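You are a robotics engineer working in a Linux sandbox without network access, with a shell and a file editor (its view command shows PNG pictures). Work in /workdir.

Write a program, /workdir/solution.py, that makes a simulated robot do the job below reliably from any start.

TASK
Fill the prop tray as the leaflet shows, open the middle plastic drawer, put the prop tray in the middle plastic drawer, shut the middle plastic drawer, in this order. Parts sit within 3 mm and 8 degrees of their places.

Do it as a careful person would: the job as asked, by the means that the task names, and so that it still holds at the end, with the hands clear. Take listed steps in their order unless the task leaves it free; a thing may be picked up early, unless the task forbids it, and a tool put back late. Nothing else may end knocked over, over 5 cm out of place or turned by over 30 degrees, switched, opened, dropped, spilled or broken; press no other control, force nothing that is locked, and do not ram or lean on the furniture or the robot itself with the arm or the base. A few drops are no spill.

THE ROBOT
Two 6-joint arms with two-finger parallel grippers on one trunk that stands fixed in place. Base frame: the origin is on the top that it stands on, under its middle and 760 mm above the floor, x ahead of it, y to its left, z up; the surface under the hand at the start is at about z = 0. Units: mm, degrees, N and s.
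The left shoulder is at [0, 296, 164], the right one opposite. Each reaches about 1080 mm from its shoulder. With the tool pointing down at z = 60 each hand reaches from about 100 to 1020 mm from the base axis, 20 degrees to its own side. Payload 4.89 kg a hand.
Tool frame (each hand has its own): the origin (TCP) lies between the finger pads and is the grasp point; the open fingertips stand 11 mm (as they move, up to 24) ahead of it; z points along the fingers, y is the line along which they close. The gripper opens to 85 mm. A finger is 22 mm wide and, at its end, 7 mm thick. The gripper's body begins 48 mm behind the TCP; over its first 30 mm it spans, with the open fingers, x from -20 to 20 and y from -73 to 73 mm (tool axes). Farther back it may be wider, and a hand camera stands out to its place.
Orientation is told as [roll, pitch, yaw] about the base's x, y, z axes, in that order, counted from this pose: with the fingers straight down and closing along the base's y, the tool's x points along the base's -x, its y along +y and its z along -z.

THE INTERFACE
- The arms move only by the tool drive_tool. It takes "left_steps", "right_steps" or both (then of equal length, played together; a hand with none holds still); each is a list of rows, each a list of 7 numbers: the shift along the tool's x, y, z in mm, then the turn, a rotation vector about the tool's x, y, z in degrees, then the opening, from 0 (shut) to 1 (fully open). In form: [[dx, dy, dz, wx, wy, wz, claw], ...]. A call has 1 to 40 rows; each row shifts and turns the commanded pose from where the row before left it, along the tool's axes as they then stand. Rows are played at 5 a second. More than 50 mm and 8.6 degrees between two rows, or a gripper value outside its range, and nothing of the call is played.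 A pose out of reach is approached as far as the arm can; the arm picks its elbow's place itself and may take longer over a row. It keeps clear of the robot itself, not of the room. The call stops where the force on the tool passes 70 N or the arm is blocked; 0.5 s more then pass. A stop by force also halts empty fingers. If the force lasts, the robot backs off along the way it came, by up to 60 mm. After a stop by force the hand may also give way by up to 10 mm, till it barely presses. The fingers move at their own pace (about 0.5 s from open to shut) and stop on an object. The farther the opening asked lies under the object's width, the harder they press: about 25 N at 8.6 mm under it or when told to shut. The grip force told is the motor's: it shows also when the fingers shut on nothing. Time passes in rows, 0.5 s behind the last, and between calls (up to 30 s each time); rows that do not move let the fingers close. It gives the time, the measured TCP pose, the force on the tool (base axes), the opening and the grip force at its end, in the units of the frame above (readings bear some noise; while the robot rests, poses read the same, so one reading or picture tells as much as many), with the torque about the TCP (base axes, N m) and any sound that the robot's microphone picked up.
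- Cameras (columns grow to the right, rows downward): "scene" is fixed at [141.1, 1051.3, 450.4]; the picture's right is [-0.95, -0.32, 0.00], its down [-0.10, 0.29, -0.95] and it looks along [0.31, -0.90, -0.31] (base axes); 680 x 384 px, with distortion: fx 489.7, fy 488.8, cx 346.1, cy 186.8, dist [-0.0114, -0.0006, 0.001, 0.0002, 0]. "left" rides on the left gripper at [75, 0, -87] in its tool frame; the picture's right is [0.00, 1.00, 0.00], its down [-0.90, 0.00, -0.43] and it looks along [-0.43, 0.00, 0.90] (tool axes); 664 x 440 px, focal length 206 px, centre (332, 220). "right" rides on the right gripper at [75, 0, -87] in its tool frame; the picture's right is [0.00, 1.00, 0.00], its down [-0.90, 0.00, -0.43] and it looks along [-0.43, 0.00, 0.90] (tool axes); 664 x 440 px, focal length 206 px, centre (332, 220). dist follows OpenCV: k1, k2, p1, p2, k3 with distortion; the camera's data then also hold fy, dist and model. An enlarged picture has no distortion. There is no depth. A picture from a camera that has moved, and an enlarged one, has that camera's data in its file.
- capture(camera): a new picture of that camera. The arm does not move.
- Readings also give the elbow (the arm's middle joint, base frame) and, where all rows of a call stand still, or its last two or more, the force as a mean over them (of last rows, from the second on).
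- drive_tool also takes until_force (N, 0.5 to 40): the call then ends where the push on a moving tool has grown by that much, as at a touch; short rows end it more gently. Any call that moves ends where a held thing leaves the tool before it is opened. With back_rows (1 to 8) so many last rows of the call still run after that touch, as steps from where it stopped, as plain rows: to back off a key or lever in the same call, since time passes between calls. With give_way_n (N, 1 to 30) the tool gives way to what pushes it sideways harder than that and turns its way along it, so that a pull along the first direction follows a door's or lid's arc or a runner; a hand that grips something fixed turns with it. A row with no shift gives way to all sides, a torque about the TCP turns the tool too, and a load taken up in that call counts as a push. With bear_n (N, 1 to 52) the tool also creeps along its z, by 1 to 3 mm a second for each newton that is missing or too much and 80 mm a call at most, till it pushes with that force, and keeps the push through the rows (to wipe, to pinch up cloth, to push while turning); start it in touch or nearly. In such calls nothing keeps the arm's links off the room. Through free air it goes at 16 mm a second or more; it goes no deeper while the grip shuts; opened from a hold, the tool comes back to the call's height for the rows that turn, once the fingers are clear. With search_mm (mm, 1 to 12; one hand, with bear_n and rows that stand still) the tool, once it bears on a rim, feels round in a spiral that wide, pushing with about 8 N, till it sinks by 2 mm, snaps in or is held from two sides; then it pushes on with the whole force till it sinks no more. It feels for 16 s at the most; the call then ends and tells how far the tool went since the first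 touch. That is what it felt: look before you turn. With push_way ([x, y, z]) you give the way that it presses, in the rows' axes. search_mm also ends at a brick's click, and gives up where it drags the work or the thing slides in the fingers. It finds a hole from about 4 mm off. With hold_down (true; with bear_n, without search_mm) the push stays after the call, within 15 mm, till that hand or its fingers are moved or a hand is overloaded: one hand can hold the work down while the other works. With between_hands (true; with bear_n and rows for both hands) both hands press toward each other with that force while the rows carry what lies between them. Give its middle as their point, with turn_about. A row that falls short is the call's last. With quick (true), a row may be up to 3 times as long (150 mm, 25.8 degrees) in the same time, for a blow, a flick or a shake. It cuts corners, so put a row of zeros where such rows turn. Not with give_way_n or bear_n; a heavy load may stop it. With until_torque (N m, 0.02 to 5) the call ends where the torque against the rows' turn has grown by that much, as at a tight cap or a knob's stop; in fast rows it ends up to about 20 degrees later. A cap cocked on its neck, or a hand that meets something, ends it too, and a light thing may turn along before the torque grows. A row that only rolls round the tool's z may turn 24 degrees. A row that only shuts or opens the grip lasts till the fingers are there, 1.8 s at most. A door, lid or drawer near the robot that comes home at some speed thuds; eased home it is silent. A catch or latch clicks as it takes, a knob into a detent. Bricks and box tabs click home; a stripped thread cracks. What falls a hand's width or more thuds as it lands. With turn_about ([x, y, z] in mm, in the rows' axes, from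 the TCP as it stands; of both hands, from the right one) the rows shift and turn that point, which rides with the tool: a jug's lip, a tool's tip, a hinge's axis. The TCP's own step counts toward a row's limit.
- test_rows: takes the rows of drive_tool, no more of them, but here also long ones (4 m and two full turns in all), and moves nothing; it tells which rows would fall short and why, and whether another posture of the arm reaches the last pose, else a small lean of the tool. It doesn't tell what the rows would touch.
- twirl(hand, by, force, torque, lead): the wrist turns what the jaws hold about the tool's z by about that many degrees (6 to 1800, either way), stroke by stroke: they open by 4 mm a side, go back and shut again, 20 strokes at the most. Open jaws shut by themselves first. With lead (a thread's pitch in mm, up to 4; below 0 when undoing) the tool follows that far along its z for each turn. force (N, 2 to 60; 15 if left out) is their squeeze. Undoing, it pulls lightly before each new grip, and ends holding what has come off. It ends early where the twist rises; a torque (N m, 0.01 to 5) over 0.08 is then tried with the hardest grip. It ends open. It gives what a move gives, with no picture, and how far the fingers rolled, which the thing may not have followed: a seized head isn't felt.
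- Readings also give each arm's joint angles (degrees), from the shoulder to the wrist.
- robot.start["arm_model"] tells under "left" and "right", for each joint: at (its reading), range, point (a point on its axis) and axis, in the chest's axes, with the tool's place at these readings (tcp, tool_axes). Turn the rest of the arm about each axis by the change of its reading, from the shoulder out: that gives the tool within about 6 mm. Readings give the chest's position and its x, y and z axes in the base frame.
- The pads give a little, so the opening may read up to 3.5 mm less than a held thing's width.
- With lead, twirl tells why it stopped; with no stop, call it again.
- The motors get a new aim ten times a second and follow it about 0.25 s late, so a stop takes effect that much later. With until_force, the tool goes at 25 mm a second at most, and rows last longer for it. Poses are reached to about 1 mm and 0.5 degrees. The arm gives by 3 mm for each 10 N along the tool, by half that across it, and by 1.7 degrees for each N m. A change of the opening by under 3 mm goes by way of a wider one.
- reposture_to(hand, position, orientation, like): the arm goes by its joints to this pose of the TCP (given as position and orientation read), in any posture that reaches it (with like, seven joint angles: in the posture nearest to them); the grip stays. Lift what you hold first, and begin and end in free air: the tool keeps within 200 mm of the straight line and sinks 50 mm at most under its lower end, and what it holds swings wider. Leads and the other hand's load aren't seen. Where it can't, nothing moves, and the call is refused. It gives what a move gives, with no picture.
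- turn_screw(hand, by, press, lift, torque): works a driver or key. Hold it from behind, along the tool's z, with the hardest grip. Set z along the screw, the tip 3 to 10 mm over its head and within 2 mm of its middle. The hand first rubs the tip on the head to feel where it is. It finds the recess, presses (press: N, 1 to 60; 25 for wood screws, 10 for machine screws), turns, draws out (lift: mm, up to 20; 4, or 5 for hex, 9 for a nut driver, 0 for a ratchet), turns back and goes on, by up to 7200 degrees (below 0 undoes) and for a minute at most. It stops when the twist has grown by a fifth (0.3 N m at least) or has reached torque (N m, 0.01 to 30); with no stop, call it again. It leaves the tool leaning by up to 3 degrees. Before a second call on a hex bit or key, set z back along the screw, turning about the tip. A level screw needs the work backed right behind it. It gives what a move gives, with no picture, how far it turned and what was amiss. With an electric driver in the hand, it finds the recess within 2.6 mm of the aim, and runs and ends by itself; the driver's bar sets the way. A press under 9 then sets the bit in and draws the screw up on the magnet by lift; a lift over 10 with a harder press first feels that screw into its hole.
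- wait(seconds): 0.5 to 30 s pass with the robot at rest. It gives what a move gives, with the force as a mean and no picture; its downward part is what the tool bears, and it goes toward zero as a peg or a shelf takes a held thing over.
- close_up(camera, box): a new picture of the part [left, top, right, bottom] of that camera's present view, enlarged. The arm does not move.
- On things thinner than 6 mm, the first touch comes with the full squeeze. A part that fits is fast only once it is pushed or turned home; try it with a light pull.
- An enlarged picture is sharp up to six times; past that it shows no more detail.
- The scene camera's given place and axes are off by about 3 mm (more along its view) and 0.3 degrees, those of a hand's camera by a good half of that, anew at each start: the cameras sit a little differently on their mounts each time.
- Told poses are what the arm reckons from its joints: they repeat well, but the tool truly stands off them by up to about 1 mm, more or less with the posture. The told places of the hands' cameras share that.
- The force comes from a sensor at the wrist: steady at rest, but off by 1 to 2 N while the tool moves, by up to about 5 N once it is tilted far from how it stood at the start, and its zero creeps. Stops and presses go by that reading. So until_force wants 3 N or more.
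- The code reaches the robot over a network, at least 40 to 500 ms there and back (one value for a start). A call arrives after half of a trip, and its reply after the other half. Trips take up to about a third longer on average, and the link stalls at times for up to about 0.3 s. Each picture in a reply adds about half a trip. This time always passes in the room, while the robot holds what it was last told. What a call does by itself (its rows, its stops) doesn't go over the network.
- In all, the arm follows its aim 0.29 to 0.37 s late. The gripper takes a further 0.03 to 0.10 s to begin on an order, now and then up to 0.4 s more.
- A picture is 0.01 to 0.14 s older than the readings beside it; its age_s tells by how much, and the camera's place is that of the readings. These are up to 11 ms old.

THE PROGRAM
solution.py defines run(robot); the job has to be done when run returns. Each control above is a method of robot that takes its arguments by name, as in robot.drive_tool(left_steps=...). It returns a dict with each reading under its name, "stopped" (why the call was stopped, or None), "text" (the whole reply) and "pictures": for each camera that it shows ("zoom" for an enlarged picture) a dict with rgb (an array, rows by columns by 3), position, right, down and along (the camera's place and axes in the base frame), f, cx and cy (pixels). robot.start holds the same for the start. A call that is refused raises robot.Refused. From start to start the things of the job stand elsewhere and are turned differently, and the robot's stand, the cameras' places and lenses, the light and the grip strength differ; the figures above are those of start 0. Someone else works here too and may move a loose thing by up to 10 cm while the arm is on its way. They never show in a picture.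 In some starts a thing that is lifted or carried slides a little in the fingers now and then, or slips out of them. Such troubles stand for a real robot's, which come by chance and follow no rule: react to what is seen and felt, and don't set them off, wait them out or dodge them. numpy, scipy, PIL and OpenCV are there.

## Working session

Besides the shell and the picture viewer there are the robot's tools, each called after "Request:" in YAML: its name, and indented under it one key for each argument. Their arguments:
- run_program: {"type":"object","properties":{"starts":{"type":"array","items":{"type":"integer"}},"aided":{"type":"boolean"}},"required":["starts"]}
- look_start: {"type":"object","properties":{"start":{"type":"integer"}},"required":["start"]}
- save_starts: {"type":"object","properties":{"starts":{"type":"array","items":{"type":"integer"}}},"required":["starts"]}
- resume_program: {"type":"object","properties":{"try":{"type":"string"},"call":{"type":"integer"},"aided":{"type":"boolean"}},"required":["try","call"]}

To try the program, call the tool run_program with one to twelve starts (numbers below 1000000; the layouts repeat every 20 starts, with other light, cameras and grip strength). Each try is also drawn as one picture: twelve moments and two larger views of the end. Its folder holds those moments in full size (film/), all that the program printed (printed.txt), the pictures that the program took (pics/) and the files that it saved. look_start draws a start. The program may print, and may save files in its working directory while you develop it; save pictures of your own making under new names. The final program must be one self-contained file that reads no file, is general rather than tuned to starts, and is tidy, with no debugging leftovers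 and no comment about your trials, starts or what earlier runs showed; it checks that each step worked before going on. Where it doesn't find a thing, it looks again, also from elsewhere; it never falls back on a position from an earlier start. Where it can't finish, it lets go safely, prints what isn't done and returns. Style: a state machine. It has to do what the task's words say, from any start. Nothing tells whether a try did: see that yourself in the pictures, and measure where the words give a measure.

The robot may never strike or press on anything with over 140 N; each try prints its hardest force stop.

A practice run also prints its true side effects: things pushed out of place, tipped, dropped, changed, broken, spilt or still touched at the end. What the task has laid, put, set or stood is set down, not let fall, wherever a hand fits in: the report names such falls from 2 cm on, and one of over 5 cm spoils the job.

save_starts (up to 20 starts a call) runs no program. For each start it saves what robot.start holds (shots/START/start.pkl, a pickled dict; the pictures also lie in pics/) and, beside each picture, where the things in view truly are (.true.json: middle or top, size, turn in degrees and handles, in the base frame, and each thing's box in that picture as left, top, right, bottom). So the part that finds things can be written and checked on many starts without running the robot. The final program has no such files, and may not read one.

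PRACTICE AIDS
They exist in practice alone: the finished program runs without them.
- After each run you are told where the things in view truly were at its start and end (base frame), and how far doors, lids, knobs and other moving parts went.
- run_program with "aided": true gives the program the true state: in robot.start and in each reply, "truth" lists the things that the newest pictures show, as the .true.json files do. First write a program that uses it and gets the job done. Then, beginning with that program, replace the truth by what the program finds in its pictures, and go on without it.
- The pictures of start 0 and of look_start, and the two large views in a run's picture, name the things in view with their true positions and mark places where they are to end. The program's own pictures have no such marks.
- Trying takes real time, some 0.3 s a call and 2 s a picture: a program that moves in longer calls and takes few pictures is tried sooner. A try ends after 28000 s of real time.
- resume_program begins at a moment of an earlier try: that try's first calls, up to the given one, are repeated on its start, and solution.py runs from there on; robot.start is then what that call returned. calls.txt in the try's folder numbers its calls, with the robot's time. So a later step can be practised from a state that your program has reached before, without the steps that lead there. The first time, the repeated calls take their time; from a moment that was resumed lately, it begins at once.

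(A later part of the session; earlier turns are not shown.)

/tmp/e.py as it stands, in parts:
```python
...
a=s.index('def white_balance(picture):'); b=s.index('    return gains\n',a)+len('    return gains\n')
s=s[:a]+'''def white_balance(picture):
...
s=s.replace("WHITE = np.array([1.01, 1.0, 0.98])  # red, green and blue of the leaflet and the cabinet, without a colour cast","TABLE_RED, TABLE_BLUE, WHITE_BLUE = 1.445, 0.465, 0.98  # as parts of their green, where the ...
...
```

Request:
run_program:
  starts: [5010,5011,5012,5013,5014,5015,5016,5017,5018,5019]

```text
start 5010: the program ran to its end; ended at 660 s after 300 calls; force stops 0; side effects: none; picture: runs/072_start5010/film.png
truly, at the start (base frame, mm): prop tray middle [302.0, -11.0, 28.0], turned 80.0 degrees; long divider middle [450.0, 14.0, 22.0], turned -88.0 degrees; long divider middle [495.0, 15.0, 22.0], turned -88.0 degrees; short divider middle [540.0, 16.0, 22.0], turned -88.0 degrees; toy carrot middle [378.0, -548.0, 20.0], turned 7.0 degrees; toy eggplant middle [377.0, -227.0, 16.0], turned 148.0 degrees; toy pepper middle [606.0, -292.0, 22.0], turned -115.0 degrees; toy lemon middle [511.0, -558.0, 25.0], turned -157.0 degrees; flat wooden bar middle [704.0, -5.0, 8.0], turned -13.0 degrees; coffee pod middle [468.0, -428.0, 22.0], turned 100.0 degrees; toy carrot middle [388.0, 189.0, 20.0], turned 101.0 degrees; toy eggplant middle [489.0, 183.0, 16.0], turned 18.0 degrees; toy lemon middle [278.0, 196.0, 25.0], turned 99.0 degrees; coffee pod middle [300.0, 378.0, 22.0], turned -159.0 degrees; middle plastic drawer middle [795.0, -481.0, 136.0], slid to 0.0 (shut 0.0, open 210.0); middle plastic drawer inside top [767.0, -442.0, 122.0], turned -144.0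 degrees
truly, at the end (base frame, mm): prop tray middle [766.0, -441.0, 150.0], turned -143.0 degrees; long divider middle [782.0, -393.0, 136.0], turned 37.0 degrees; long divider middle [815.0, -439.0, 136.0], turned 37.0 degrees; short divider middle [697.0, -456.0, 136.0], turned 37.0 degrees; toy carrot middle [378.0, -548.0, 20.0], turned 7.0 degrees; toy eggplant middle [799.0, -417.0, 142.0], turned -144.0 degrees; toy pepper middle [833.0, -463.0, 149.0], turned -143.0 degrees; toy lemon middle [511.0, -558.0, 25.0], turned -157.0 degrees; flat wooden bar middle [715.0, -480.0, 134.0], turned 36.0 degrees; coffee pod middle [749.0, -526.0, 149.0], turned -153.0 degrees; toy carrot middle [766.0, -371.0, 146.0], turned -143.0 degrees; toy eggplant middle [489.0, 183.0, 16.0], turned 18.0 degrees; toy lemon middle [681.0, -434.0, 152.0], turned -142.0 degrees; coffee pod middle [300.0, 378.0, 22.0], turned -159.0 degrees; middle plastic drawer middle [795.0, -481.0, 136.0], slid to -0.0 (shut 0.0, open 210.0); middle plastic drawer inside top [767.0, -443.0, 122.0], turned -143.0 degrees
truly, parts that move: middle plastic drawer slides from 0 (shut) to 210 (open) mm: 0 at the start, 0 to 203.8 on the way, -0 at the end
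The job is done.

start 5011: the program ran to its end; ended at 581 s after 296 calls; force stops 0; side effects: none; picture: runs/072_start5011/film.png
truly, at the start (base frame, mm): prop tray middle [279.0, -20.0, 28.0], turned -92.0 degrees; long divider middle [478.0, 64.0, 22.0], turned -96.0 degrees; long divider middle [523.0, 60.0, 22.0], turned -96.0 degrees; short divider middle [568.0, 55.0, 22.0], turned -96.0 degrees; toy carrot middle [253.0, -210.0, 20.0], turned -7.0 degrees; toy eggplant middle [246.0, -356.0, 16.0], turned 76.0 degrees; toy pepper middle [601.0, -340.0, 22.0], turned -109.0 degrees; toy lemon middle [335.0, -408.0, 25.0], turned 142.0 degrees; flat wooden bar middle [691.0, -332.0, 8.0], turned 40.0 degrees; coffee pod middle [528.0, -510.0, 22.0], turned -25.0 degrees; toy carrot middle [457.0, 193.0, 20.0], turned 168.0 degrees; toy eggplant middle [310.0, 168.0, 16.0], turned 111.0 degrees; toy lemon middle [471.0, 347.0, 25.0], turned -174.0 degrees; coffee pod middle [248.0, 280.0, 22.0], turned 103.0 degrees; middle plastic drawer middle [787.0, -511.0, 136.0], slid to 0.0 (shut 0.0, open 210.0); middle plastic drawer inside top [762.0, -471.0, 122.0], turned -148.0 degrees
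truly, at the end (base frame, mm): prop tray middle [762.0, -470.0, 150.0], turned -148.0 degrees; long divider middle [782.0, -424.0, 136.0], turned -148.0 degrees; long divider middle [812.0, -473.0, 136.0], turned -148.0 degrees; short divider middle [692.0, -479.0, 136.0], turned -149.0 degrees; toy carrot middle [767.0, -401.0, 146.0], turned -148.0 degrees; toy eggplant middle [246.0, -356.0, 16.0], turned 76.0 degrees; toy pepper middle [826.0, -499.0, 149.0], turned -148.0 degrees; toy lemon middle [335.0, -408.0, 25.0], turned 142.0 degrees; flat wooden bar middle [708.0, -504.0, 134.0], turned 32.0 degrees; coffee pod middle [739.0, -553.0, 149.0], turned -171.0 degrees; toy carrot middle [457.0, 193.0, 20.0], turned 168.0 degrees; toy eggplant middle [797.0, -448.0, 142.0], turned -148.0 degrees; toy lemon middle [677.0, -456.0, 152.0], turned -148.0 degrees; coffee pod middle [248.0, 280.0, 22.0], turned 103.0 degrees; middle plastic drawer middle [788.0, -513.0, 136.0], slid to -0.0 (shut 0.0, open 210.0); middle plastic drawer inside top [762.0, -472.0, 122.0], turned -148.0 degrees
truly, parts that move: middle plastic drawer slides from 0 (shut) to 210 (open) mm: 0 at the start, 0 to 203.1 on the way, -0 at the end
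The job is done.

start 5012: the program ran to its end; ended at 967 s after 411 calls; force stops 0; side effects: none; picture: runs/072_start5012/film.png
truly, at the start (base frame, mm): prop tray middle [203.0, -91.0, 28.0], turned -132.0 degrees; long divider middle [435.0, -10.0, 22.0], turned -91.0 degrees; long divider middle [480.0, -11.0, 22.0], turned -91.0 degrees; short divider middle [525.0, -11.0, 22.0], turned -91.0 degrees; toy carrot middle [296.0, -373.0, 20.0], turned -12.0 degrees; toy eggplant middle [214.0, -474.0, 16.0], turned 57.0 degrees; toy pepper middle [537.0, -382.0, 22.0], turned -110.0 degrees; toy lemon middle [472.0, -570.0, 25.0], turned 34.0 degrees; flat wooden bar middle [649.0, -392.0, 8.0], turned 5.0 degrees; coffee pod middle [342.0, -480.0, 22.0], turned -53.0 degrees; toy carrot middle [217.0, 200.0, 20.0], turned -159.0 degrees; toy eggplant middle [425.0, 295.0, 16.0], turned -176.0 degrees; toy lemon middle [295.0, 299.0, 25.0], turned 64.0 degrees; coffee pod middle [418.0, 129.0, 22.0], turned 89.0 degrees; middle plastic drawer middle [741.0, -487.0, 136.0], slid to 0.0 (shut 0.0, open 210.0); middle plastic drawer inside top [704.0, -457.0, 122.0], turned -128.0 degrees
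truly, at the end (base frame, mm): prop tray middle [711.0, -456.0, 150.0], turned -130.0 degrees; long divider middle [716.0, -407.0, 136.0], turned -130.0 degrees; long divider middle [760.0, -442.0, 136.0], turned -130.0 degrees; short divider middle [649.0, -487.0, 136.0], turned -130.0 degrees; toy carrot middle [296.0, -373.0, 20.0], turned -12.0 degrees; toy eggplant middle [214.0, -474.0, 16.0], turned 57.0 degrees; toy pepper middle [781.0, -461.0, 149.0], turned -130.0 degrees; toy lemon middle [472.0, -570.0, 25.0], turned 34.0 degrees; flat wooden bar middle [672.0, -506.0, 134.0], turned -130.0 degrees; coffee pod middle [342.0, -480.0, 22.0], turned -53.0 degrees; toy carrot middle [694.0, -388.0, 146.0], turned -130.0 degrees; toy eggplant middle [738.0, -425.0, 142.0], turned -128.0 degrees; toy lemon middle [627.0, -469.0, 152.0], turned 51.0 degrees; coffee pod middle [716.0, -542.0, 149.0], turned 29.0 degrees; middle plastic drawer middle [748.0, -488.0, 136.0], slid to -0.0 (shut 0.0, open 210.0); middle plastic drawer inside top [711.0, -458.0, 122.0], turned -130.0 degrees
truly, parts that move: middle plastic drawer slides from 0 (shut) to 210 (open) mm: 0 at the start, 0 to 204.2 on the way, -0 at the end
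PICK: no wooden bar is in sight and in reach
DRAW_OUT: the wooden bar lies too far under the cabinet
PLACE: stopped in row 15 (right hand): the held thing left the tool
The job is done.

start 5013: the program ran to its end; ended at 619 s after 298 calls; force stops 0; side effects: none; picture: runs/072_start5013/film.png
truly, at the start (base frame, mm): prop tray middle [292.0, 12.0, 28.0], turned -77.0 degrees; long divider middle [457.0, 72.0, 22.0], turned -88.0 degrees; long divider middle [502.0, 73.0, 22.0], turned -88.0 degrees; short divider middle [547.0, 74.0, 22.0], turned -88.0 degrees; toy carrot middle [251.0, -402.0, 20.0], turned -12.0 degrees; toy eggplant middle [269.0, -196.0, 16.0], turned -11.0 degrees; toy pepper middle [584.0, -301.0, 22.0], turned -95.0 degrees; toy lemon middle [355.0, -452.0, 25.0], turned 92.0 degrees; flat wooden bar middle [677.0, -235.0, 8.0], turned -135.0 degrees; coffee pod middle [476.0, -522.0, 22.0], turned 102.0 degrees; toy carrot middle [469.0, 357.0, 20.0], turned -172.0 degrees; toy eggplant middle [272.0, 220.0, 16.0], turned 24.0 degrees; toy lemon middle [375.0, 500.0, 25.0], turned -32.0 degrees; coffee pod middle [353.0, 318.0, 22.0], turned 66.0 degrees; middle plastic drawer middle [721.0, -554.0, 136.0], slid to 0.0 (shut 0.0, open 210.0); middle plastic drawer inside top [703.0, -509.0, 122.0], turned -158.0 degrees
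truly, at the end (base frame, mm): prop tray middle [704.0, -509.0, 150.0], turned -158.0 degrees; long divider middle [732.0, -467.0, 136.0], turned -158.0 degrees; long divider middle [754.0, -520.0, 136.0], turned -158.0 degrees; short divider middle [634.0, -506.0, 136.0], turned -158.0 degrees; toy carrot middle [251.0, -402.0, 20.0], turned -12.0 degrees; toy eggplant middle [269.0, -196.0, 16.0], turned -11.0 degrees; toy pepper middle [763.0, -547.0, 149.0], turned -158.0 degrees; toy lemon middle [355.0, -452.0, 25.0], turned 92.0 degrees; flat wooden bar middle [645.0, -532.0, 134.0], turned -158.0 degrees; coffee pod middle [476.0, -522.0, 22.0], turned 102.0 degrees; toy carrot middle [721.0, -441.0, 146.0], turned -158.0 degrees; toy eggplant middle [742.0, -493.0, 142.0], turned -158.0 degrees; toy lemon middle [622.0, -481.0, 152.0], turned -159.0 degrees; coffee pod middle [666.0, -587.0, 149.0], turned 5.0 degrees; middle plastic drawer middle [722.0, -555.0, 136.0], slid to -0.0 (shut 0.0, open 210.0); middle plastic drawer inside top [704.0, -511.0, 122.0], turned -158.0 degrees
truly, parts that move: middle plastic drawer slides from 0 (shut) to 210 (open) mm: 0 at the start, 0 to 203.4 on the way, -0 at the end
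PLACE: stopped in row 11 (right hand): the held thing left the tool
The job is done.

start 5014: the program ran to its end; ended at 570 s after 284 calls; force stops 0; side effects: none; picture: runs/072_start5014/film.png
truly, at the start (base frame, mm): prop tray middle [252.0, -18.0, 28.0], turned 37.0 degrees; long divider middle [460.0, 81.0, 22.0], turned -109.0 degrees; long divider middle [503.0, 67.0, 22.0], turned -109.0 degrees; short divider middle [545.0, 52.0, 22.0], turned -109.0 degrees; toy carrot middle [356.0, -426.0, 20.0], turned 81.0 degrees; toy eggplant middle [252.0, -226.0, 16.0], turned -159.0 degrees; toy pepper middle [614.0, -199.0, 22.0], turned 149.0 degrees; toy lemon middle [446.0, -481.0, 25.0], turned 31.0 degrees; flat wooden bar middle [574.0, -368.0, 8.0], turned -54.0 degrees; coffee pod middle [320.0, -312.0, 22.0], turned 152.0 degrees; toy carrot middle [327.0, 330.0, 20.0], turned 115.0 degrees; toy eggplant middle [261.0, 205.0, 16.0], turned 134.0 degrees; toy lemon middle [475.0, 216.0, 25.0], turned -150.0 degrees; coffee pod middle [408.0, 370.0, 22.0], turned -3.0 degrees; middle plastic drawer middle [802.0, -483.0, 136.0], slid to 0.0 (shut 0.0, open 210.0); middle plastic drawer inside top [761.0, -458.0, 122.0], turned -122.0 degrees
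truly, at the end (base frame, mm): prop tray middle [761.0, -457.0, 150.0], turned -121.0 degrees; long divider middle [758.0, -408.0, 136.0], turned 59.0 degrees; long divider middle [806.0, -437.0, 136.0], turned 59.0 degrees; short divider middle [703.0, -497.0, 136.0], turned 59.0 degrees; toy carrot middle [733.0, -392.0, 146.0], turned -121.0 degrees; toy eggplant middle [782.0, -422.0, 142.0], turned -121.0 degrees; toy pepper middle [830.0, -452.0, 149.0], turned -122.0 degrees; toy lemon middle [446.0, -481.0, 25.0], turned 31.0 degrees; flat wooden bar middle [728.0, -512.0, 134.0], turned -121.0 degrees; coffee pod middle [320.0, -312.0, 22.0], turned 152.0 degrees; toy carrot middle [327.0, 330.0, 20.0], turned 115.0 degrees; toy eggplant middle [261.0, 205.0, 16.0], turned 134.0 degrees; toy lemon middle [679.0, -481.0, 152.0], turned 57.0 degrees; coffee pod middle [775.0, -541.0, 149.0], turned 106.0 degrees; middle plastic drawer middle [803.0, -484.0, 136.0], slid to -0.0 (shut 0.0, open 210.0); middle plastic drawer inside top [762.0, -458.0, 122.0], turned -122.0 degrees
truly, parts that move: middle plastic drawer slides from 0 (shut) to 210 (open) mm: 0 at the start, 0 to 204.3 on the way, -0 at the end
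The job is done.

start 5015: the program ran to its end; ended at 713 s after 369 calls; force stops 0; side effects: none; picture: runs/072_start5015/film.png
truly, at the start (base frame, mm): prop tray middle [290.0, 10.0, 28.0], turned -90.0 degrees; long divider middle [417.0, 61.0, 22.0], turned -89.0 degrees; long divider middle [462.0, 62.0, 22.0], turned -89.0 degrees; short divider middle [507.0, 62.0, 22.0], turned -89.0 degrees; toy carrot middle [322.0, -243.0, 20.0], turned 65.0 degrees; toy eggplant middle [213.0, -154.0, 16.0], turned 157.0 degrees; toy pepper middle [440.0, -419.0, 22.0], turned 160.0 degrees; toy lemon middle [315.0, -402.0, 25.0], turned 54.0 degrees; flat wooden bar middle [556.0, -168.0, 8.0], turned 164.0 degrees; coffee pod middle [198.0, -329.0, 22.0], turned -122.0 degrees; toy carrot middle [407.0, 267.0, 20.0], turned 176.0 degrees; toy eggplant middle [239.0, 177.0, 16.0], turned -132.0 degrees; toy lemon middle [282.0, 315.0, 25.0], turned -87.0 degrees; coffee pod middle [372.0, 471.0, 22.0], turned 112.0 degrees; middle plastic drawer middle [756.0, -485.0, 136.0], slid to 0.0 (shut 0.0, open 210.0); middle plastic drawer inside top [726.0, -448.0, 122.0], turned -141.0 degrees
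truly, at the end (base frame, mm): prop tray middle [725.0, -448.0, 150.0], turned -141.0 degrees; long divider middle [738.0, -400.0, 136.0], turned -141.0 degrees; long divider middle [775.0, -444.0, 136.0], turned -141.0 degrees; toy carrot middle [322.0, -243.0, 20.0], turned 65.0 degrees; toy eggplant middle [213.0, -154.0, 16.0], turned 157.0 degrees; toy pepper middle [792.0, -467.0, 149.0], turned -141.0 degrees; toy lemon middle [637.0, -444.0, 152.0], turned 39.0 degrees; flat wooden bar middle [676.0, -489.0, 134.0], turned 40.0 degrees; coffee pod middle [198.0, -329.0, 22.0], turned -122.0 degrees; toy carrot middle [720.0, -379.0, 146.0], turned -141.0 degrees; toy eggplant middle [756.0, -422.0, 142.0], turned -140.0 degrees; toy lemon middle [282.0, 315.0, 25.0], turned -87.0 degrees; coffee pod middle [712.0, -534.0, 149.0], turned 13.0 degrees; middle plastic drawer middle [756.0, -486.0, 136.0], slid to 0.0 (shut 0.0, open 210.0); middle plastic drawer inside top [726.0, -449.0, 122.0], turned -141.0 degrees; marker cap middle [403.0, -313.0, 10.0], turned -124.0 degrees
truly, parts that move: middle plastic drawer slides from 0 (shut) to 210 (open) mm: 0 at the start, 0 to 204 on the way, 0 at the end
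PLACE: the divider does not find its slot
STOW: stopped in row 16 (right hand): the held thing left the tool
The job is done.

start 5016: the program ran to its end; ended at 635 s after 280 calls; force stops 0; side effects: none; picture: runs/072_start5016/film.png
truly, at the start (base frame, mm): prop tray middle [273.0, 33.0, 28.0], turned 112.0 degrees; long divider middle [464.0, 71.0, 22.0], turned -86.0 degrees; long divider middle [509.0, 74.0, 22.0], turned -86.0 degrees; short divider middle [553.0, 76.0, 22.0], turned -86.0 degrees; toy carrot middle [265.0, -420.0, 20.0], turned -137.0 degrees; toy eggplant middle [287.0, -186.0, 16.0], turned 161.0 degrees; toy pepper middle [586.0, -343.0, 22.0], turned -88.0 degrees; toy lemon middle [399.0, -413.0, 25.0], turned 51.0 degrees; flat wooden bar middle [369.0, -309.0, 8.0], turned -3.0 degrees; coffee pod middle [506.0, -486.0, 22.0], turned -95.0 degrees; toy carrot middle [296.0, 332.0, 20.0], turned -31.0 degrees; toy eggplant middle [512.0, 222.0, 16.0], turned -176.0 degrees; toy lemon middle [454.0, 319.0, 25.0], turned 70.0 degrees; coffee pod middle [514.0, 443.0, 22.0], turned -161.0 degrees; middle plastic drawer middle [778.0, -523.0, 136.0], slid to 0.0 (shut 0.0, open 210.0); middle plastic drawer inside top [753.0, -482.0, 122.0], turned -149.0 degrees
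truly, at the end (base frame, mm): prop tray middle [753.0, -482.0, 150.0], turned -149.0 degrees; long divider middle [772.0, -437.0, 136.0], turned 32.0 degrees; long divider middle [802.0, -485.0, 136.0], turned 31.0 degrees; short divider middle [683.0, -491.0, 136.0], turned 31.0 degrees; toy carrot middle [265.0, -420.0, 20.0], turned -137.0 degrees; toy eggplant middle [287.0, -186.0, 16.0], turned 161.0 degrees; toy pepper middle [818.0, -509.0, 149.0], turned -149.0 degrees; toy lemon middle [399.0, -413.0, 25.0], turned 51.0 degrees; flat wooden bar middle [699.0, -515.0, 134.0], turned 31.0 degrees; coffee pod middle [506.0, -486.0, 22.0], turned -95.0 degrees; toy carrot middle [758.0, -412.0, 146.0], turned -148.0 degrees; toy eggplant middle [787.0, -460.0, 142.0], turned -148.0 degrees; toy lemon middle [668.0, -466.0, 152.0], turned -148.0 degrees; coffee pod middle [729.0, -564.0, 149.0], turned -66.0 degrees; middle plastic drawer middle [778.0, -525.0, 136.0], slid to -0.0 (shut 0.0, open 210.0); middle plastic drawer inside top [754.0, -483.0, 122.0], turned -149.0 degrees
truly, parts that move: middle plastic drawer slides from 0 (shut) to 210 (open) mm: 0 at the start, 0 to 203.6 on the way, -0 at the end; top plastic drawer slides from 0 (shut) to 210 (open) mm: 0.2 at the start, 0.2 to 0.2 on the way, 0.2 at the end
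The job is done.

start 5017: the program ran to its end; ended at 655 s after 309 calls; force stops 0; side effects: none; picture: runs/072_start5017/film.png
truly, at the start (base frame, mm): prop tray middle [289.0, -6.0, 28.0], turned -89.0 degrees; long divider middle [456.0, 68.0, 22.0], turned -94.0 degrees; long divider middle [501.0, 64.0, 22.0], turned -94.0 degrees; short divider middle [546.0, 61.0, 22.0], turned -94.0 degrees; toy carrot middle [450.0, -479.0, 20.0], turned -148.0 degrees; toy eggplant middle [350.0, -237.0, 16.0], turned -10.0 degrees; toy pepper middle [618.0, -384.0, 22.0], turned -102.0 degrees; toy lemon middle [268.0, -470.0, 25.0], turned 69.0 degrees; flat wooden bar middle [666.0, -233.0, 8.0], turned 29.0 degrees; coffee pod middle [489.0, -50.0, 22.0], turned -86.0 degrees; toy carrot middle [305.0, 205.0, 20.0], turned -168.0 degrees; toy eggplant middle [473.0, 298.0, 16.0], turned 37.0 degrees; toy lemon middle [344.0, 436.0, 25.0], turned 165.0 degrees; coffee pod middle [329.0, 344.0, 22.0], turned 102.0 degrees; middle plastic drawer middle [803.0, -501.0, 136.0], slid to 0.0 (shut 0.0, open 210.0); middle plastic drawer inside top [766.0, -471.0, 122.0], turned -130.0 degrees
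truly, at the end (base frame, mm): prop tray middle [766.0, -470.0, 150.0], turned -129.0 degrees; long divider middle [770.0, -420.0, 136.0], turned -129.0 degrees; long divider middle [814.0, -457.0, 136.0], turned -129.0 degrees; short divider middle [704.0, -502.0, 136.0], turned -129.0 degrees; toy carrot middle [450.0, -479.0, 20.0], turned -148.0 degrees; toy eggplant middle [793.0, -439.0, 142.0], turned -129.0 degrees; toy pepper middle [837.0, -476.0, 149.0], turned -129.0 degrees; toy lemon middle [268.0, -470.0, 25.0], turned 69.0 degrees; flat wooden bar middle [725.0, -520.0, 134.0], turned 51.0 degrees; coffee pod middle [771.0, -557.0, 149.0], turned 167.0 degrees; toy carrot middle [748.0, -402.0, 146.0], turned -129.0 degrees; toy eggplant middle [473.0, 298.0, 16.0], turned 37.0 degrees; toy lemon middle [682.0, -484.0, 152.0], turned 50.0 degrees; coffee pod middle [329.0, 344.0, 22.0], turned 102.0 degrees; middle plastic drawer middle [803.0, -503.0, 136.0], slid to -0.0 (shut 0.0, open 210.0); middle plastic drawer inside top [766.0, -473.0, 122.0], turned -129.0 degrees
truly, parts that move: middle plastic drawer slides from 0 (shut) to 210 (open) mm: 0 at the start, 0 to 203.2 on the way, -0 at the end; top plastic drawer slides from 0 (shut) to 210 (open) mm: 0.2 at the start, 0.2 to 0.2 on the way, 0.2 at the end
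The job is done.

start 5018: the program ran to its end; ended at 575 s after 260 calls; force stops 0; side effects: none; picture: runs/072_start5018/film.png
truly, at the start (base frame, mm): prop tray middle [291.0, 43.0, 28.0], turned 162.0 degrees; long divider middle [463.0, 77.0, 22.0], turned -88.0 degrees; long divider middle [508.0, 78.0, 22.0], turned -88.0 degrees; short divider middle [553.0, 79.0, 22.0], turned -88.0 degrees; toy carrot middle [350.0, -237.0, 20.0], turned -166.0 degrees; toy eggplant middle [242.0, -142.0, 16.0], turned -37.0 degrees; toy pepper middle [587.0, -243.0, 22.0], turned -90.0 degrees; toy lemon middle [333.0, -425.0, 25.0], turned -75.0 degrees; flat wooden bar middle [724.0, 12.0, 8.0], turned -2.0 degrees; coffee pod middle [466.0, -393.0, 22.0], turned -166.0 degrees; toy carrot middle [527.0, 243.0, 20.0], turned 96.0 degrees; toy eggplant middle [306.0, 319.0, 16.0], turned 155.0 degrees; toy lemon middle [377.0, 411.0, 25.0], turned 16.0 degrees; coffee pod middle [414.0, 331.0, 22.0], turned -154.0 degrees; middle plastic drawer middle [795.0, -506.0, 136.0], slid to 0.0 (shut 0.0, open 210.0); middle plastic drawer inside top [768.0, -466.0, 122.0], turned -146.0 degrees
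truly, at the end (base frame, mm): prop tray middle [767.0, -464.0, 150.0], turned -146.0 degrees; long divider middle [785.0, -418.0, 136.0], turned 33.0 degrees; long divider middle [816.0, -465.0, 136.0], turned 34.0 degrees; short divider middle [698.0, -476.0, 136.0], turned 34.0 degrees; toy carrot middle [350.0, -237.0, 20.0], turned -166.0 degrees; toy eggplant middle [801.0, -441.0, 142.0], turned -147.0 degrees; toy pepper middle [833.0, -489.0, 149.0], turned -146.0 degrees; toy lemon middle [333.0, -425.0, 25.0], turned -75.0 degrees; flat wooden bar middle [715.0, -499.0, 134.0], turned 34.0 degrees; coffee pod middle [466.0, -393.0, 22.0], turned -166.0 degrees; toy carrot middle [770.0, -392.0, 146.0], turned -147.0 degrees; toy eggplant middle [306.0, 319.0, 16.0], turned 155.0 degrees; toy lemon middle [683.0, -452.0, 152.0], turned 34.0 degrees; coffee pod middle [746.0, -546.0, 149.0], turned -13.0 degrees; middle plastic drawer middle [795.0, -506.0, 136.0], slid to -0.0 (shut 0.0, open 210.0); middle plastic drawer inside top [768.0, -466.0, 122.0], turned -146.0 degrees
truly, parts that move: middle plastic drawer slides from 0 (shut) to 210 (open) mm: 0 at the start, 0 to 203 on the way, -0 at the end
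The job is done.

start 5019: the program ran to its end; ended at 676 s after 287 calls; force stops 0; side effects: none; picture: runs/072_start5019/film.png
truly, at the start (base frame, mm): prop tray middle [313.0, -57.0, 28.0], turned -5.0 degrees; long divider middle [478.0, 26.0, 22.0], turned -93.0 degrees; long divider middle [523.0, 23.0, 22.0], turned -93.0 degrees; short divider middle [568.0, 20.0, 22.0], turned -93.0 degrees; toy carrot middle [428.0, -470.0, 20.0], turned -2.0 degrees; toy eggplant middle [304.0, -347.0, 16.0], turned -23.0 degrees; toy pepper middle [659.0, -359.0, 22.0], turned -139.0 degrees; toy lemon middle [319.0, -483.0, 25.0], turned 102.0 degrees; flat wooden bar middle [708.0, 66.0, 8.0], turned -112.0 degrees; coffee pod middle [587.0, -232.0, 22.0], turned 86.0 degrees; toy carrot middle [424.0, 256.0, 20.0], turned 64.0 degrees; toy eggplant middle [458.0, 141.0, 16.0], turned 167.0 degrees; toy lemon middle [343.0, 131.0, 25.0], turned -87.0 degrees; coffee pod middle [248.0, 116.0, 22.0], turned -10.0 degrees; middle plastic drawer middle [795.0, -528.0, 136.0], slid to 0.0 (shut 0.0, open 210.0); middle plastic drawer inside top [766.0, -491.0, 122.0], turned -142.0 degrees
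truly, at the end (base frame, mm): prop tray middle [766.0, -490.0, 150.0], turned -142.0 degrees; long divider middle [780.0, -442.0, 136.0], turned 38.0 degrees; long divider middle [816.0, -487.0, 136.0], turned -142.0 degrees; short divider middle [698.0, -507.0, 136.0], turned -142.0 degrees; toy carrot middle [428.0, -470.0, 20.0], turned -2.0 degrees; toy eggplant middle [304.0, -347.0, 16.0], turned -23.0 degrees; toy pepper middle [832.0, -511.0, 149.0], turned -142.0 degrees; toy lemon middle [319.0, -483.0, 25.0], turned 102.0 degrees; flat wooden bar middle [716.0, -529.0, 134.0], turned 38.0 degrees; coffee pod middle [750.0, -574.0, 149.0], turned -27.0 degrees; toy carrot middle [762.0, -420.0, 146.0], turned -142.0 degrees; toy eggplant middle [798.0, -464.0, 142.0], turned -142.0 degrees; toy lemon middle [679.0, -485.0, 152.0], turned -142.0 degrees; coffee pod middle [248.0, 116.0, 22.0], turned -10.0 degrees; middle plastic drawer middle [796.0, -530.0, 136.0], slid to -0.0 (shut 0.0, open 210.0); middle plastic drawer inside top [767.0, -492.0, 122.0], turned -142.0 degrees
truly, parts that move: middle plastic drawer slides from 0 (shut) to 210 (open) mm: 0 at the start, 0 to 203.3 on the way, -0 at the end
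The job is done.
```

```bash
cd /workdir && cat chk.py | head -40; python3 chk.py \
"5010 766 -441 -143; L 782 -393 37; L 815 -439 37; S 697 -456 37; C 766 -371 -143; E 799 -417 -144; P 833 -463 -143; M 681 -434 -142; B 715 -480 36; O 749 -526 0" \
"5011 762 -470 -148; L 782 -424 -148; L 812 -473 -148; S 692 -479 -149; C 767 -401 -148; E 797 -448 -148; P 826 -499 -148; M 677 -456 -148; B 708 -504 32; O 739 -553 0" \
"5012 711 -456 -130; L 716 -407 -130; L 760 -442 -130; S 649 -487 -130; C 694 -388 -130; E 738 -425 -128; P 781 -461 -130; M 627 -469 51; B 672 -506 -130; O 716 -542 0" \
"5013 704 -509 -158; L 732 -467 -158; L 754 -520 -158; S 634 -506 -158; C 721 -441 -158; E 742 -493 -158; P 763 -547 -158; M 622 -481 -159; B 645 -532 -158; O 666 -587 0" \
"5014 761 -457 -121; L 758 -408 59; L 806 -437 59; S 703 -497 59; C 733 -392 -121; E 782 -422 -121; P 830 -452 -122; M 679 -481 57; B 728 -512 -121; O 775 -541 0" \
"5015 725 -448 -141; L 738 -400 -141; L 775 -444 -141; C 720 -379 -141; E 756 -422 -140; P 792 -467 -141; M 637 -444 39; B 676 -489 40; O 712 -534 0" \
"5016 753 -482 -149; L 772 -437 32; L 802 -485 31; S 683 -491 31; C 758 -412 -148; E 787 -460 -148; P 818 -509 -149; M 668 -466 -148; B 699 -515 31; O 729 -564 0" \
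"5017 766 -470 -129; L 770 -420 -129; L 814 -457 -129; S 704 -502 -129; C 748 -402 -129; E 793 -439 -129; P 837 -476 -129; M 682 -484 50; B 725 -520 51; O 771 -557 0" \
"5018 767 -464 -146; L 785 -418 33; L 816 -465 34; S 698 -476 34; C 770 -392 -147; E 801 -441 -147; P 833 -489 -146; M 683 -452 34; B 715 -499 34; O 746 -546 0" \
"5019 766 -490 -142; L 780 -442 38; L 816 -487 -142; S 698 -507 -142; C 762 -420 -142; E 798 -464 -142; P 832 -511 -142; M 679 -485 -142; B 716 -529 38; O 750 -574 0"; ls runs/072_start5015/pics | tail -30
```

```text
# chk.py "trayx trayy yaw; L x y yaw; L ..; S ..; C ..; E ..; P ..; M(lemon) ..; B ..; O(pod) .."
import sys,numpy as np
P={'L':[(-41,28.8),(-41,-28.8)],'S':[(64,-28.8)],'E':[(-41,0)],'P':[(-41,57.6)],'C':[(-41,-57.6)],'B':[(64,0)],'O':[(64,57.6)],'M':[(64,-57.6)]}
PER={'L':180,'S':180,'B':180,'M':180,'O':1}
for line in sys.argv[1:]:
    it=[s.split() for s in line.split(';')]; name=it[0][0]; x,y,a=map(float,it[0][1:]); r=np.radians(a); R=np.array([[np.cos(r),np.sin(r)],[-np.sin(r),np.cos(r)]]); o=[]
    for k,px,py,pa in it[1:]:
        p=R@(float(px)-x,float(py)-y); per=PER.get(k,360)
        o.append((k,min(np.hypot(*(p-q)) for q in P[k]),(float(pa)-a+per/2)%per-per/2))
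    print(name,len(o),'max %.1f mm %.0f deg |'%(max(v[1] for v in o),max(abs(v[2]) for v in o)),*['%s%.1f'%v[:2] for v in o])
5010 9 max 2.0 mm 1 deg | L0.7 L1.1 S0.8 C2.0 E0.7 P0.8 M0.9 B0.5 O0.7
5011 9 max 2.3 mm 1 deg | L0.5 L0.3 S0.7 C1.7 E0.4 P2.3 M1.0 B0.3 O0.8
5012 9 max 2.3 mm 2 deg | L1.2 L1.2 S1.3 C0.9 E0.8 P0.8 M1.6 B2.3 O2.0
5013 9 max 1.8 mm 1 deg | L0.8 L1.2 S0.3 C0.9 E0.6 P0.6 M1.8 B1.0 O0.7
5014 9 max 2.5 mm 2 deg | L1.1 L0.9 S0.4 C0.3 E0.2 P1.6 M1.2 B0.1 O2.5
5015 8 max 2.1 mm 1 deg | L0.8 L0.6 C1.7 E0.9 P1.1 M2.1 B1.0 O1.1
5016 9 max 1.5 mm 1 deg | L1.5 L1.1 S0.8 C0.7 E1.4 P1.3 M0.6 B0.9 O1.2
5017 9 max 1.7 mm 1 deg | L0.6 L0.8 S0.8 C1.0 E1.5 P1.7 M1.2 B0.8 O1.1
5018 9 max 1.8 mm 1 deg | L0.8 L1.1 S0.2 C1.8 E0.1 P0.3 M1.3 B1.3 O1.5
5019 9 max 2.0 mm 0 deg | L0.6 L0.5 S0.3 C1.1 E0.8 P2.0 M1.5 B0.6 O1.3
329_right.json
329_right.png
331_zoom.json
331_zoom.png
345_left.json
345_left.png
347_left.json
347_left.png
351_right.json
351_right.png
353_right.json
353_right.png
355_zoom.json
355_zoom.png
370_zoom.json
370_zoom.png
372_right.json
372_right.png
374_zoom.json
374_zoom.png
387_right.json
387_right.png
395_zoom.json
395_zoom.png
406_zoom.json
406_zoom.png
418_right.json
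418_right.png
419_zoom.json
419_zoom.png
```

View /workdir/runs/072_start5015/film.png

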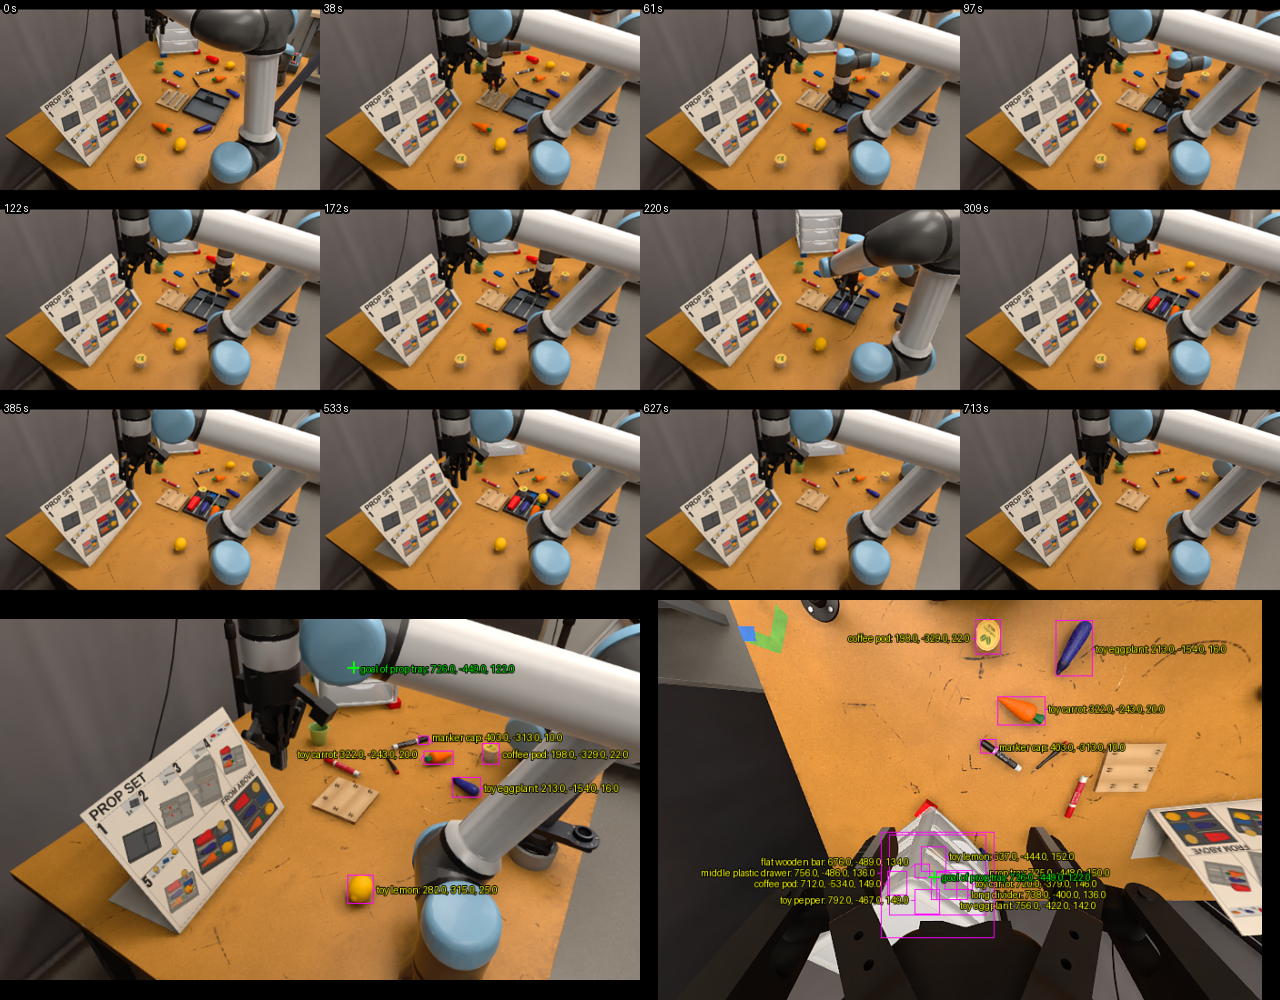

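```bash
cd /workdir && python3 -c "
from PIL import Image
import glob
fs=['runs/072_start5015/pics/%s.png'%n for n in ('355_zoom','374_zoom','395_zoom','406_zoom')]
ims=[Image.open(f).convert('RGB') for f in fs]; print([i.size for i in ims])
W=Image.new('RGB',(1328,880))
for k,i in enumerate(ims): 
    i.thumbnail((664,440)); W.paste(i,((k%2)*664,(k//2)*440))
W.save('v/a.png')"
```

```text
[(664, 440), (664, 440), (664, 440), (664, 440)]
```

View /workdir/v/a.png

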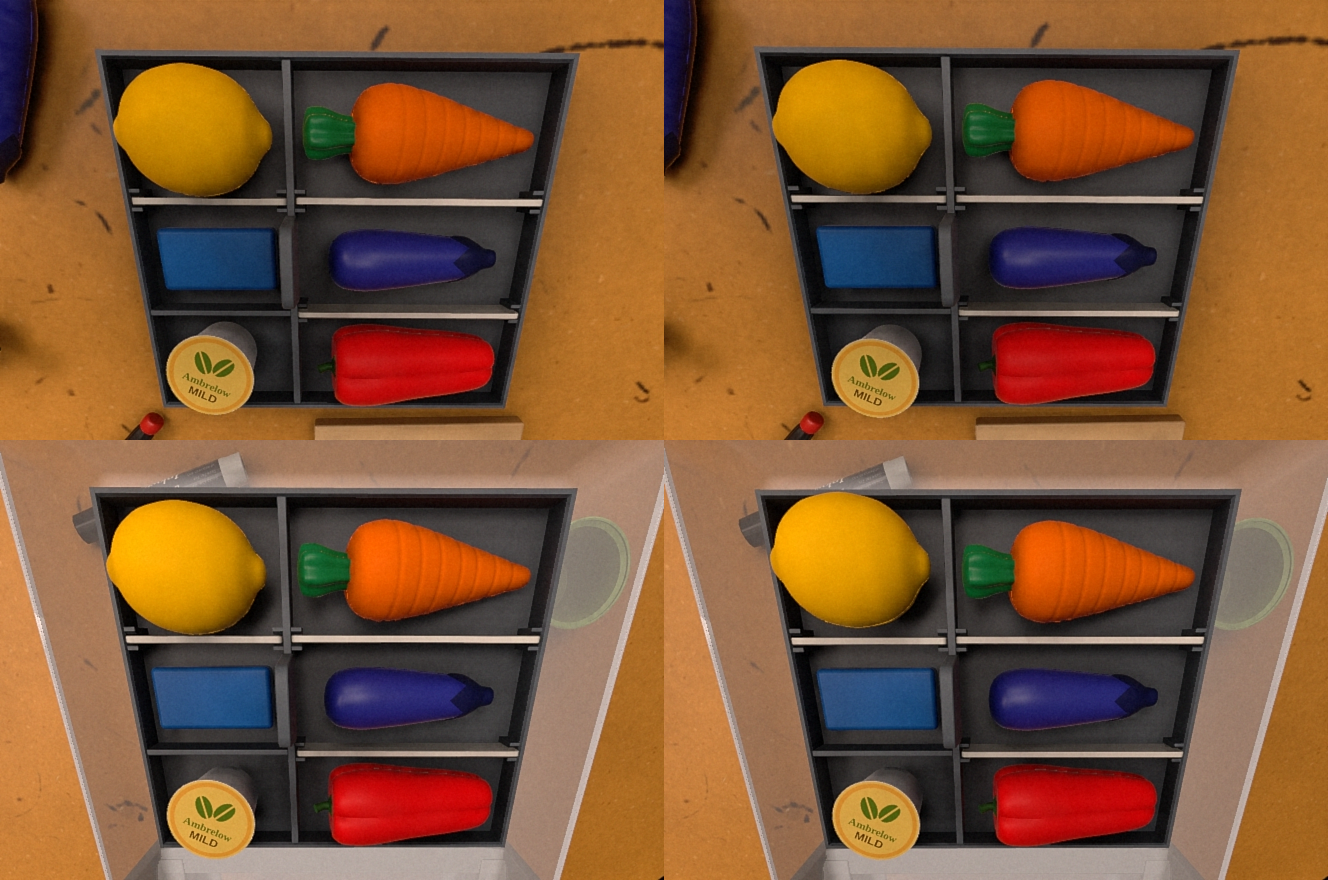

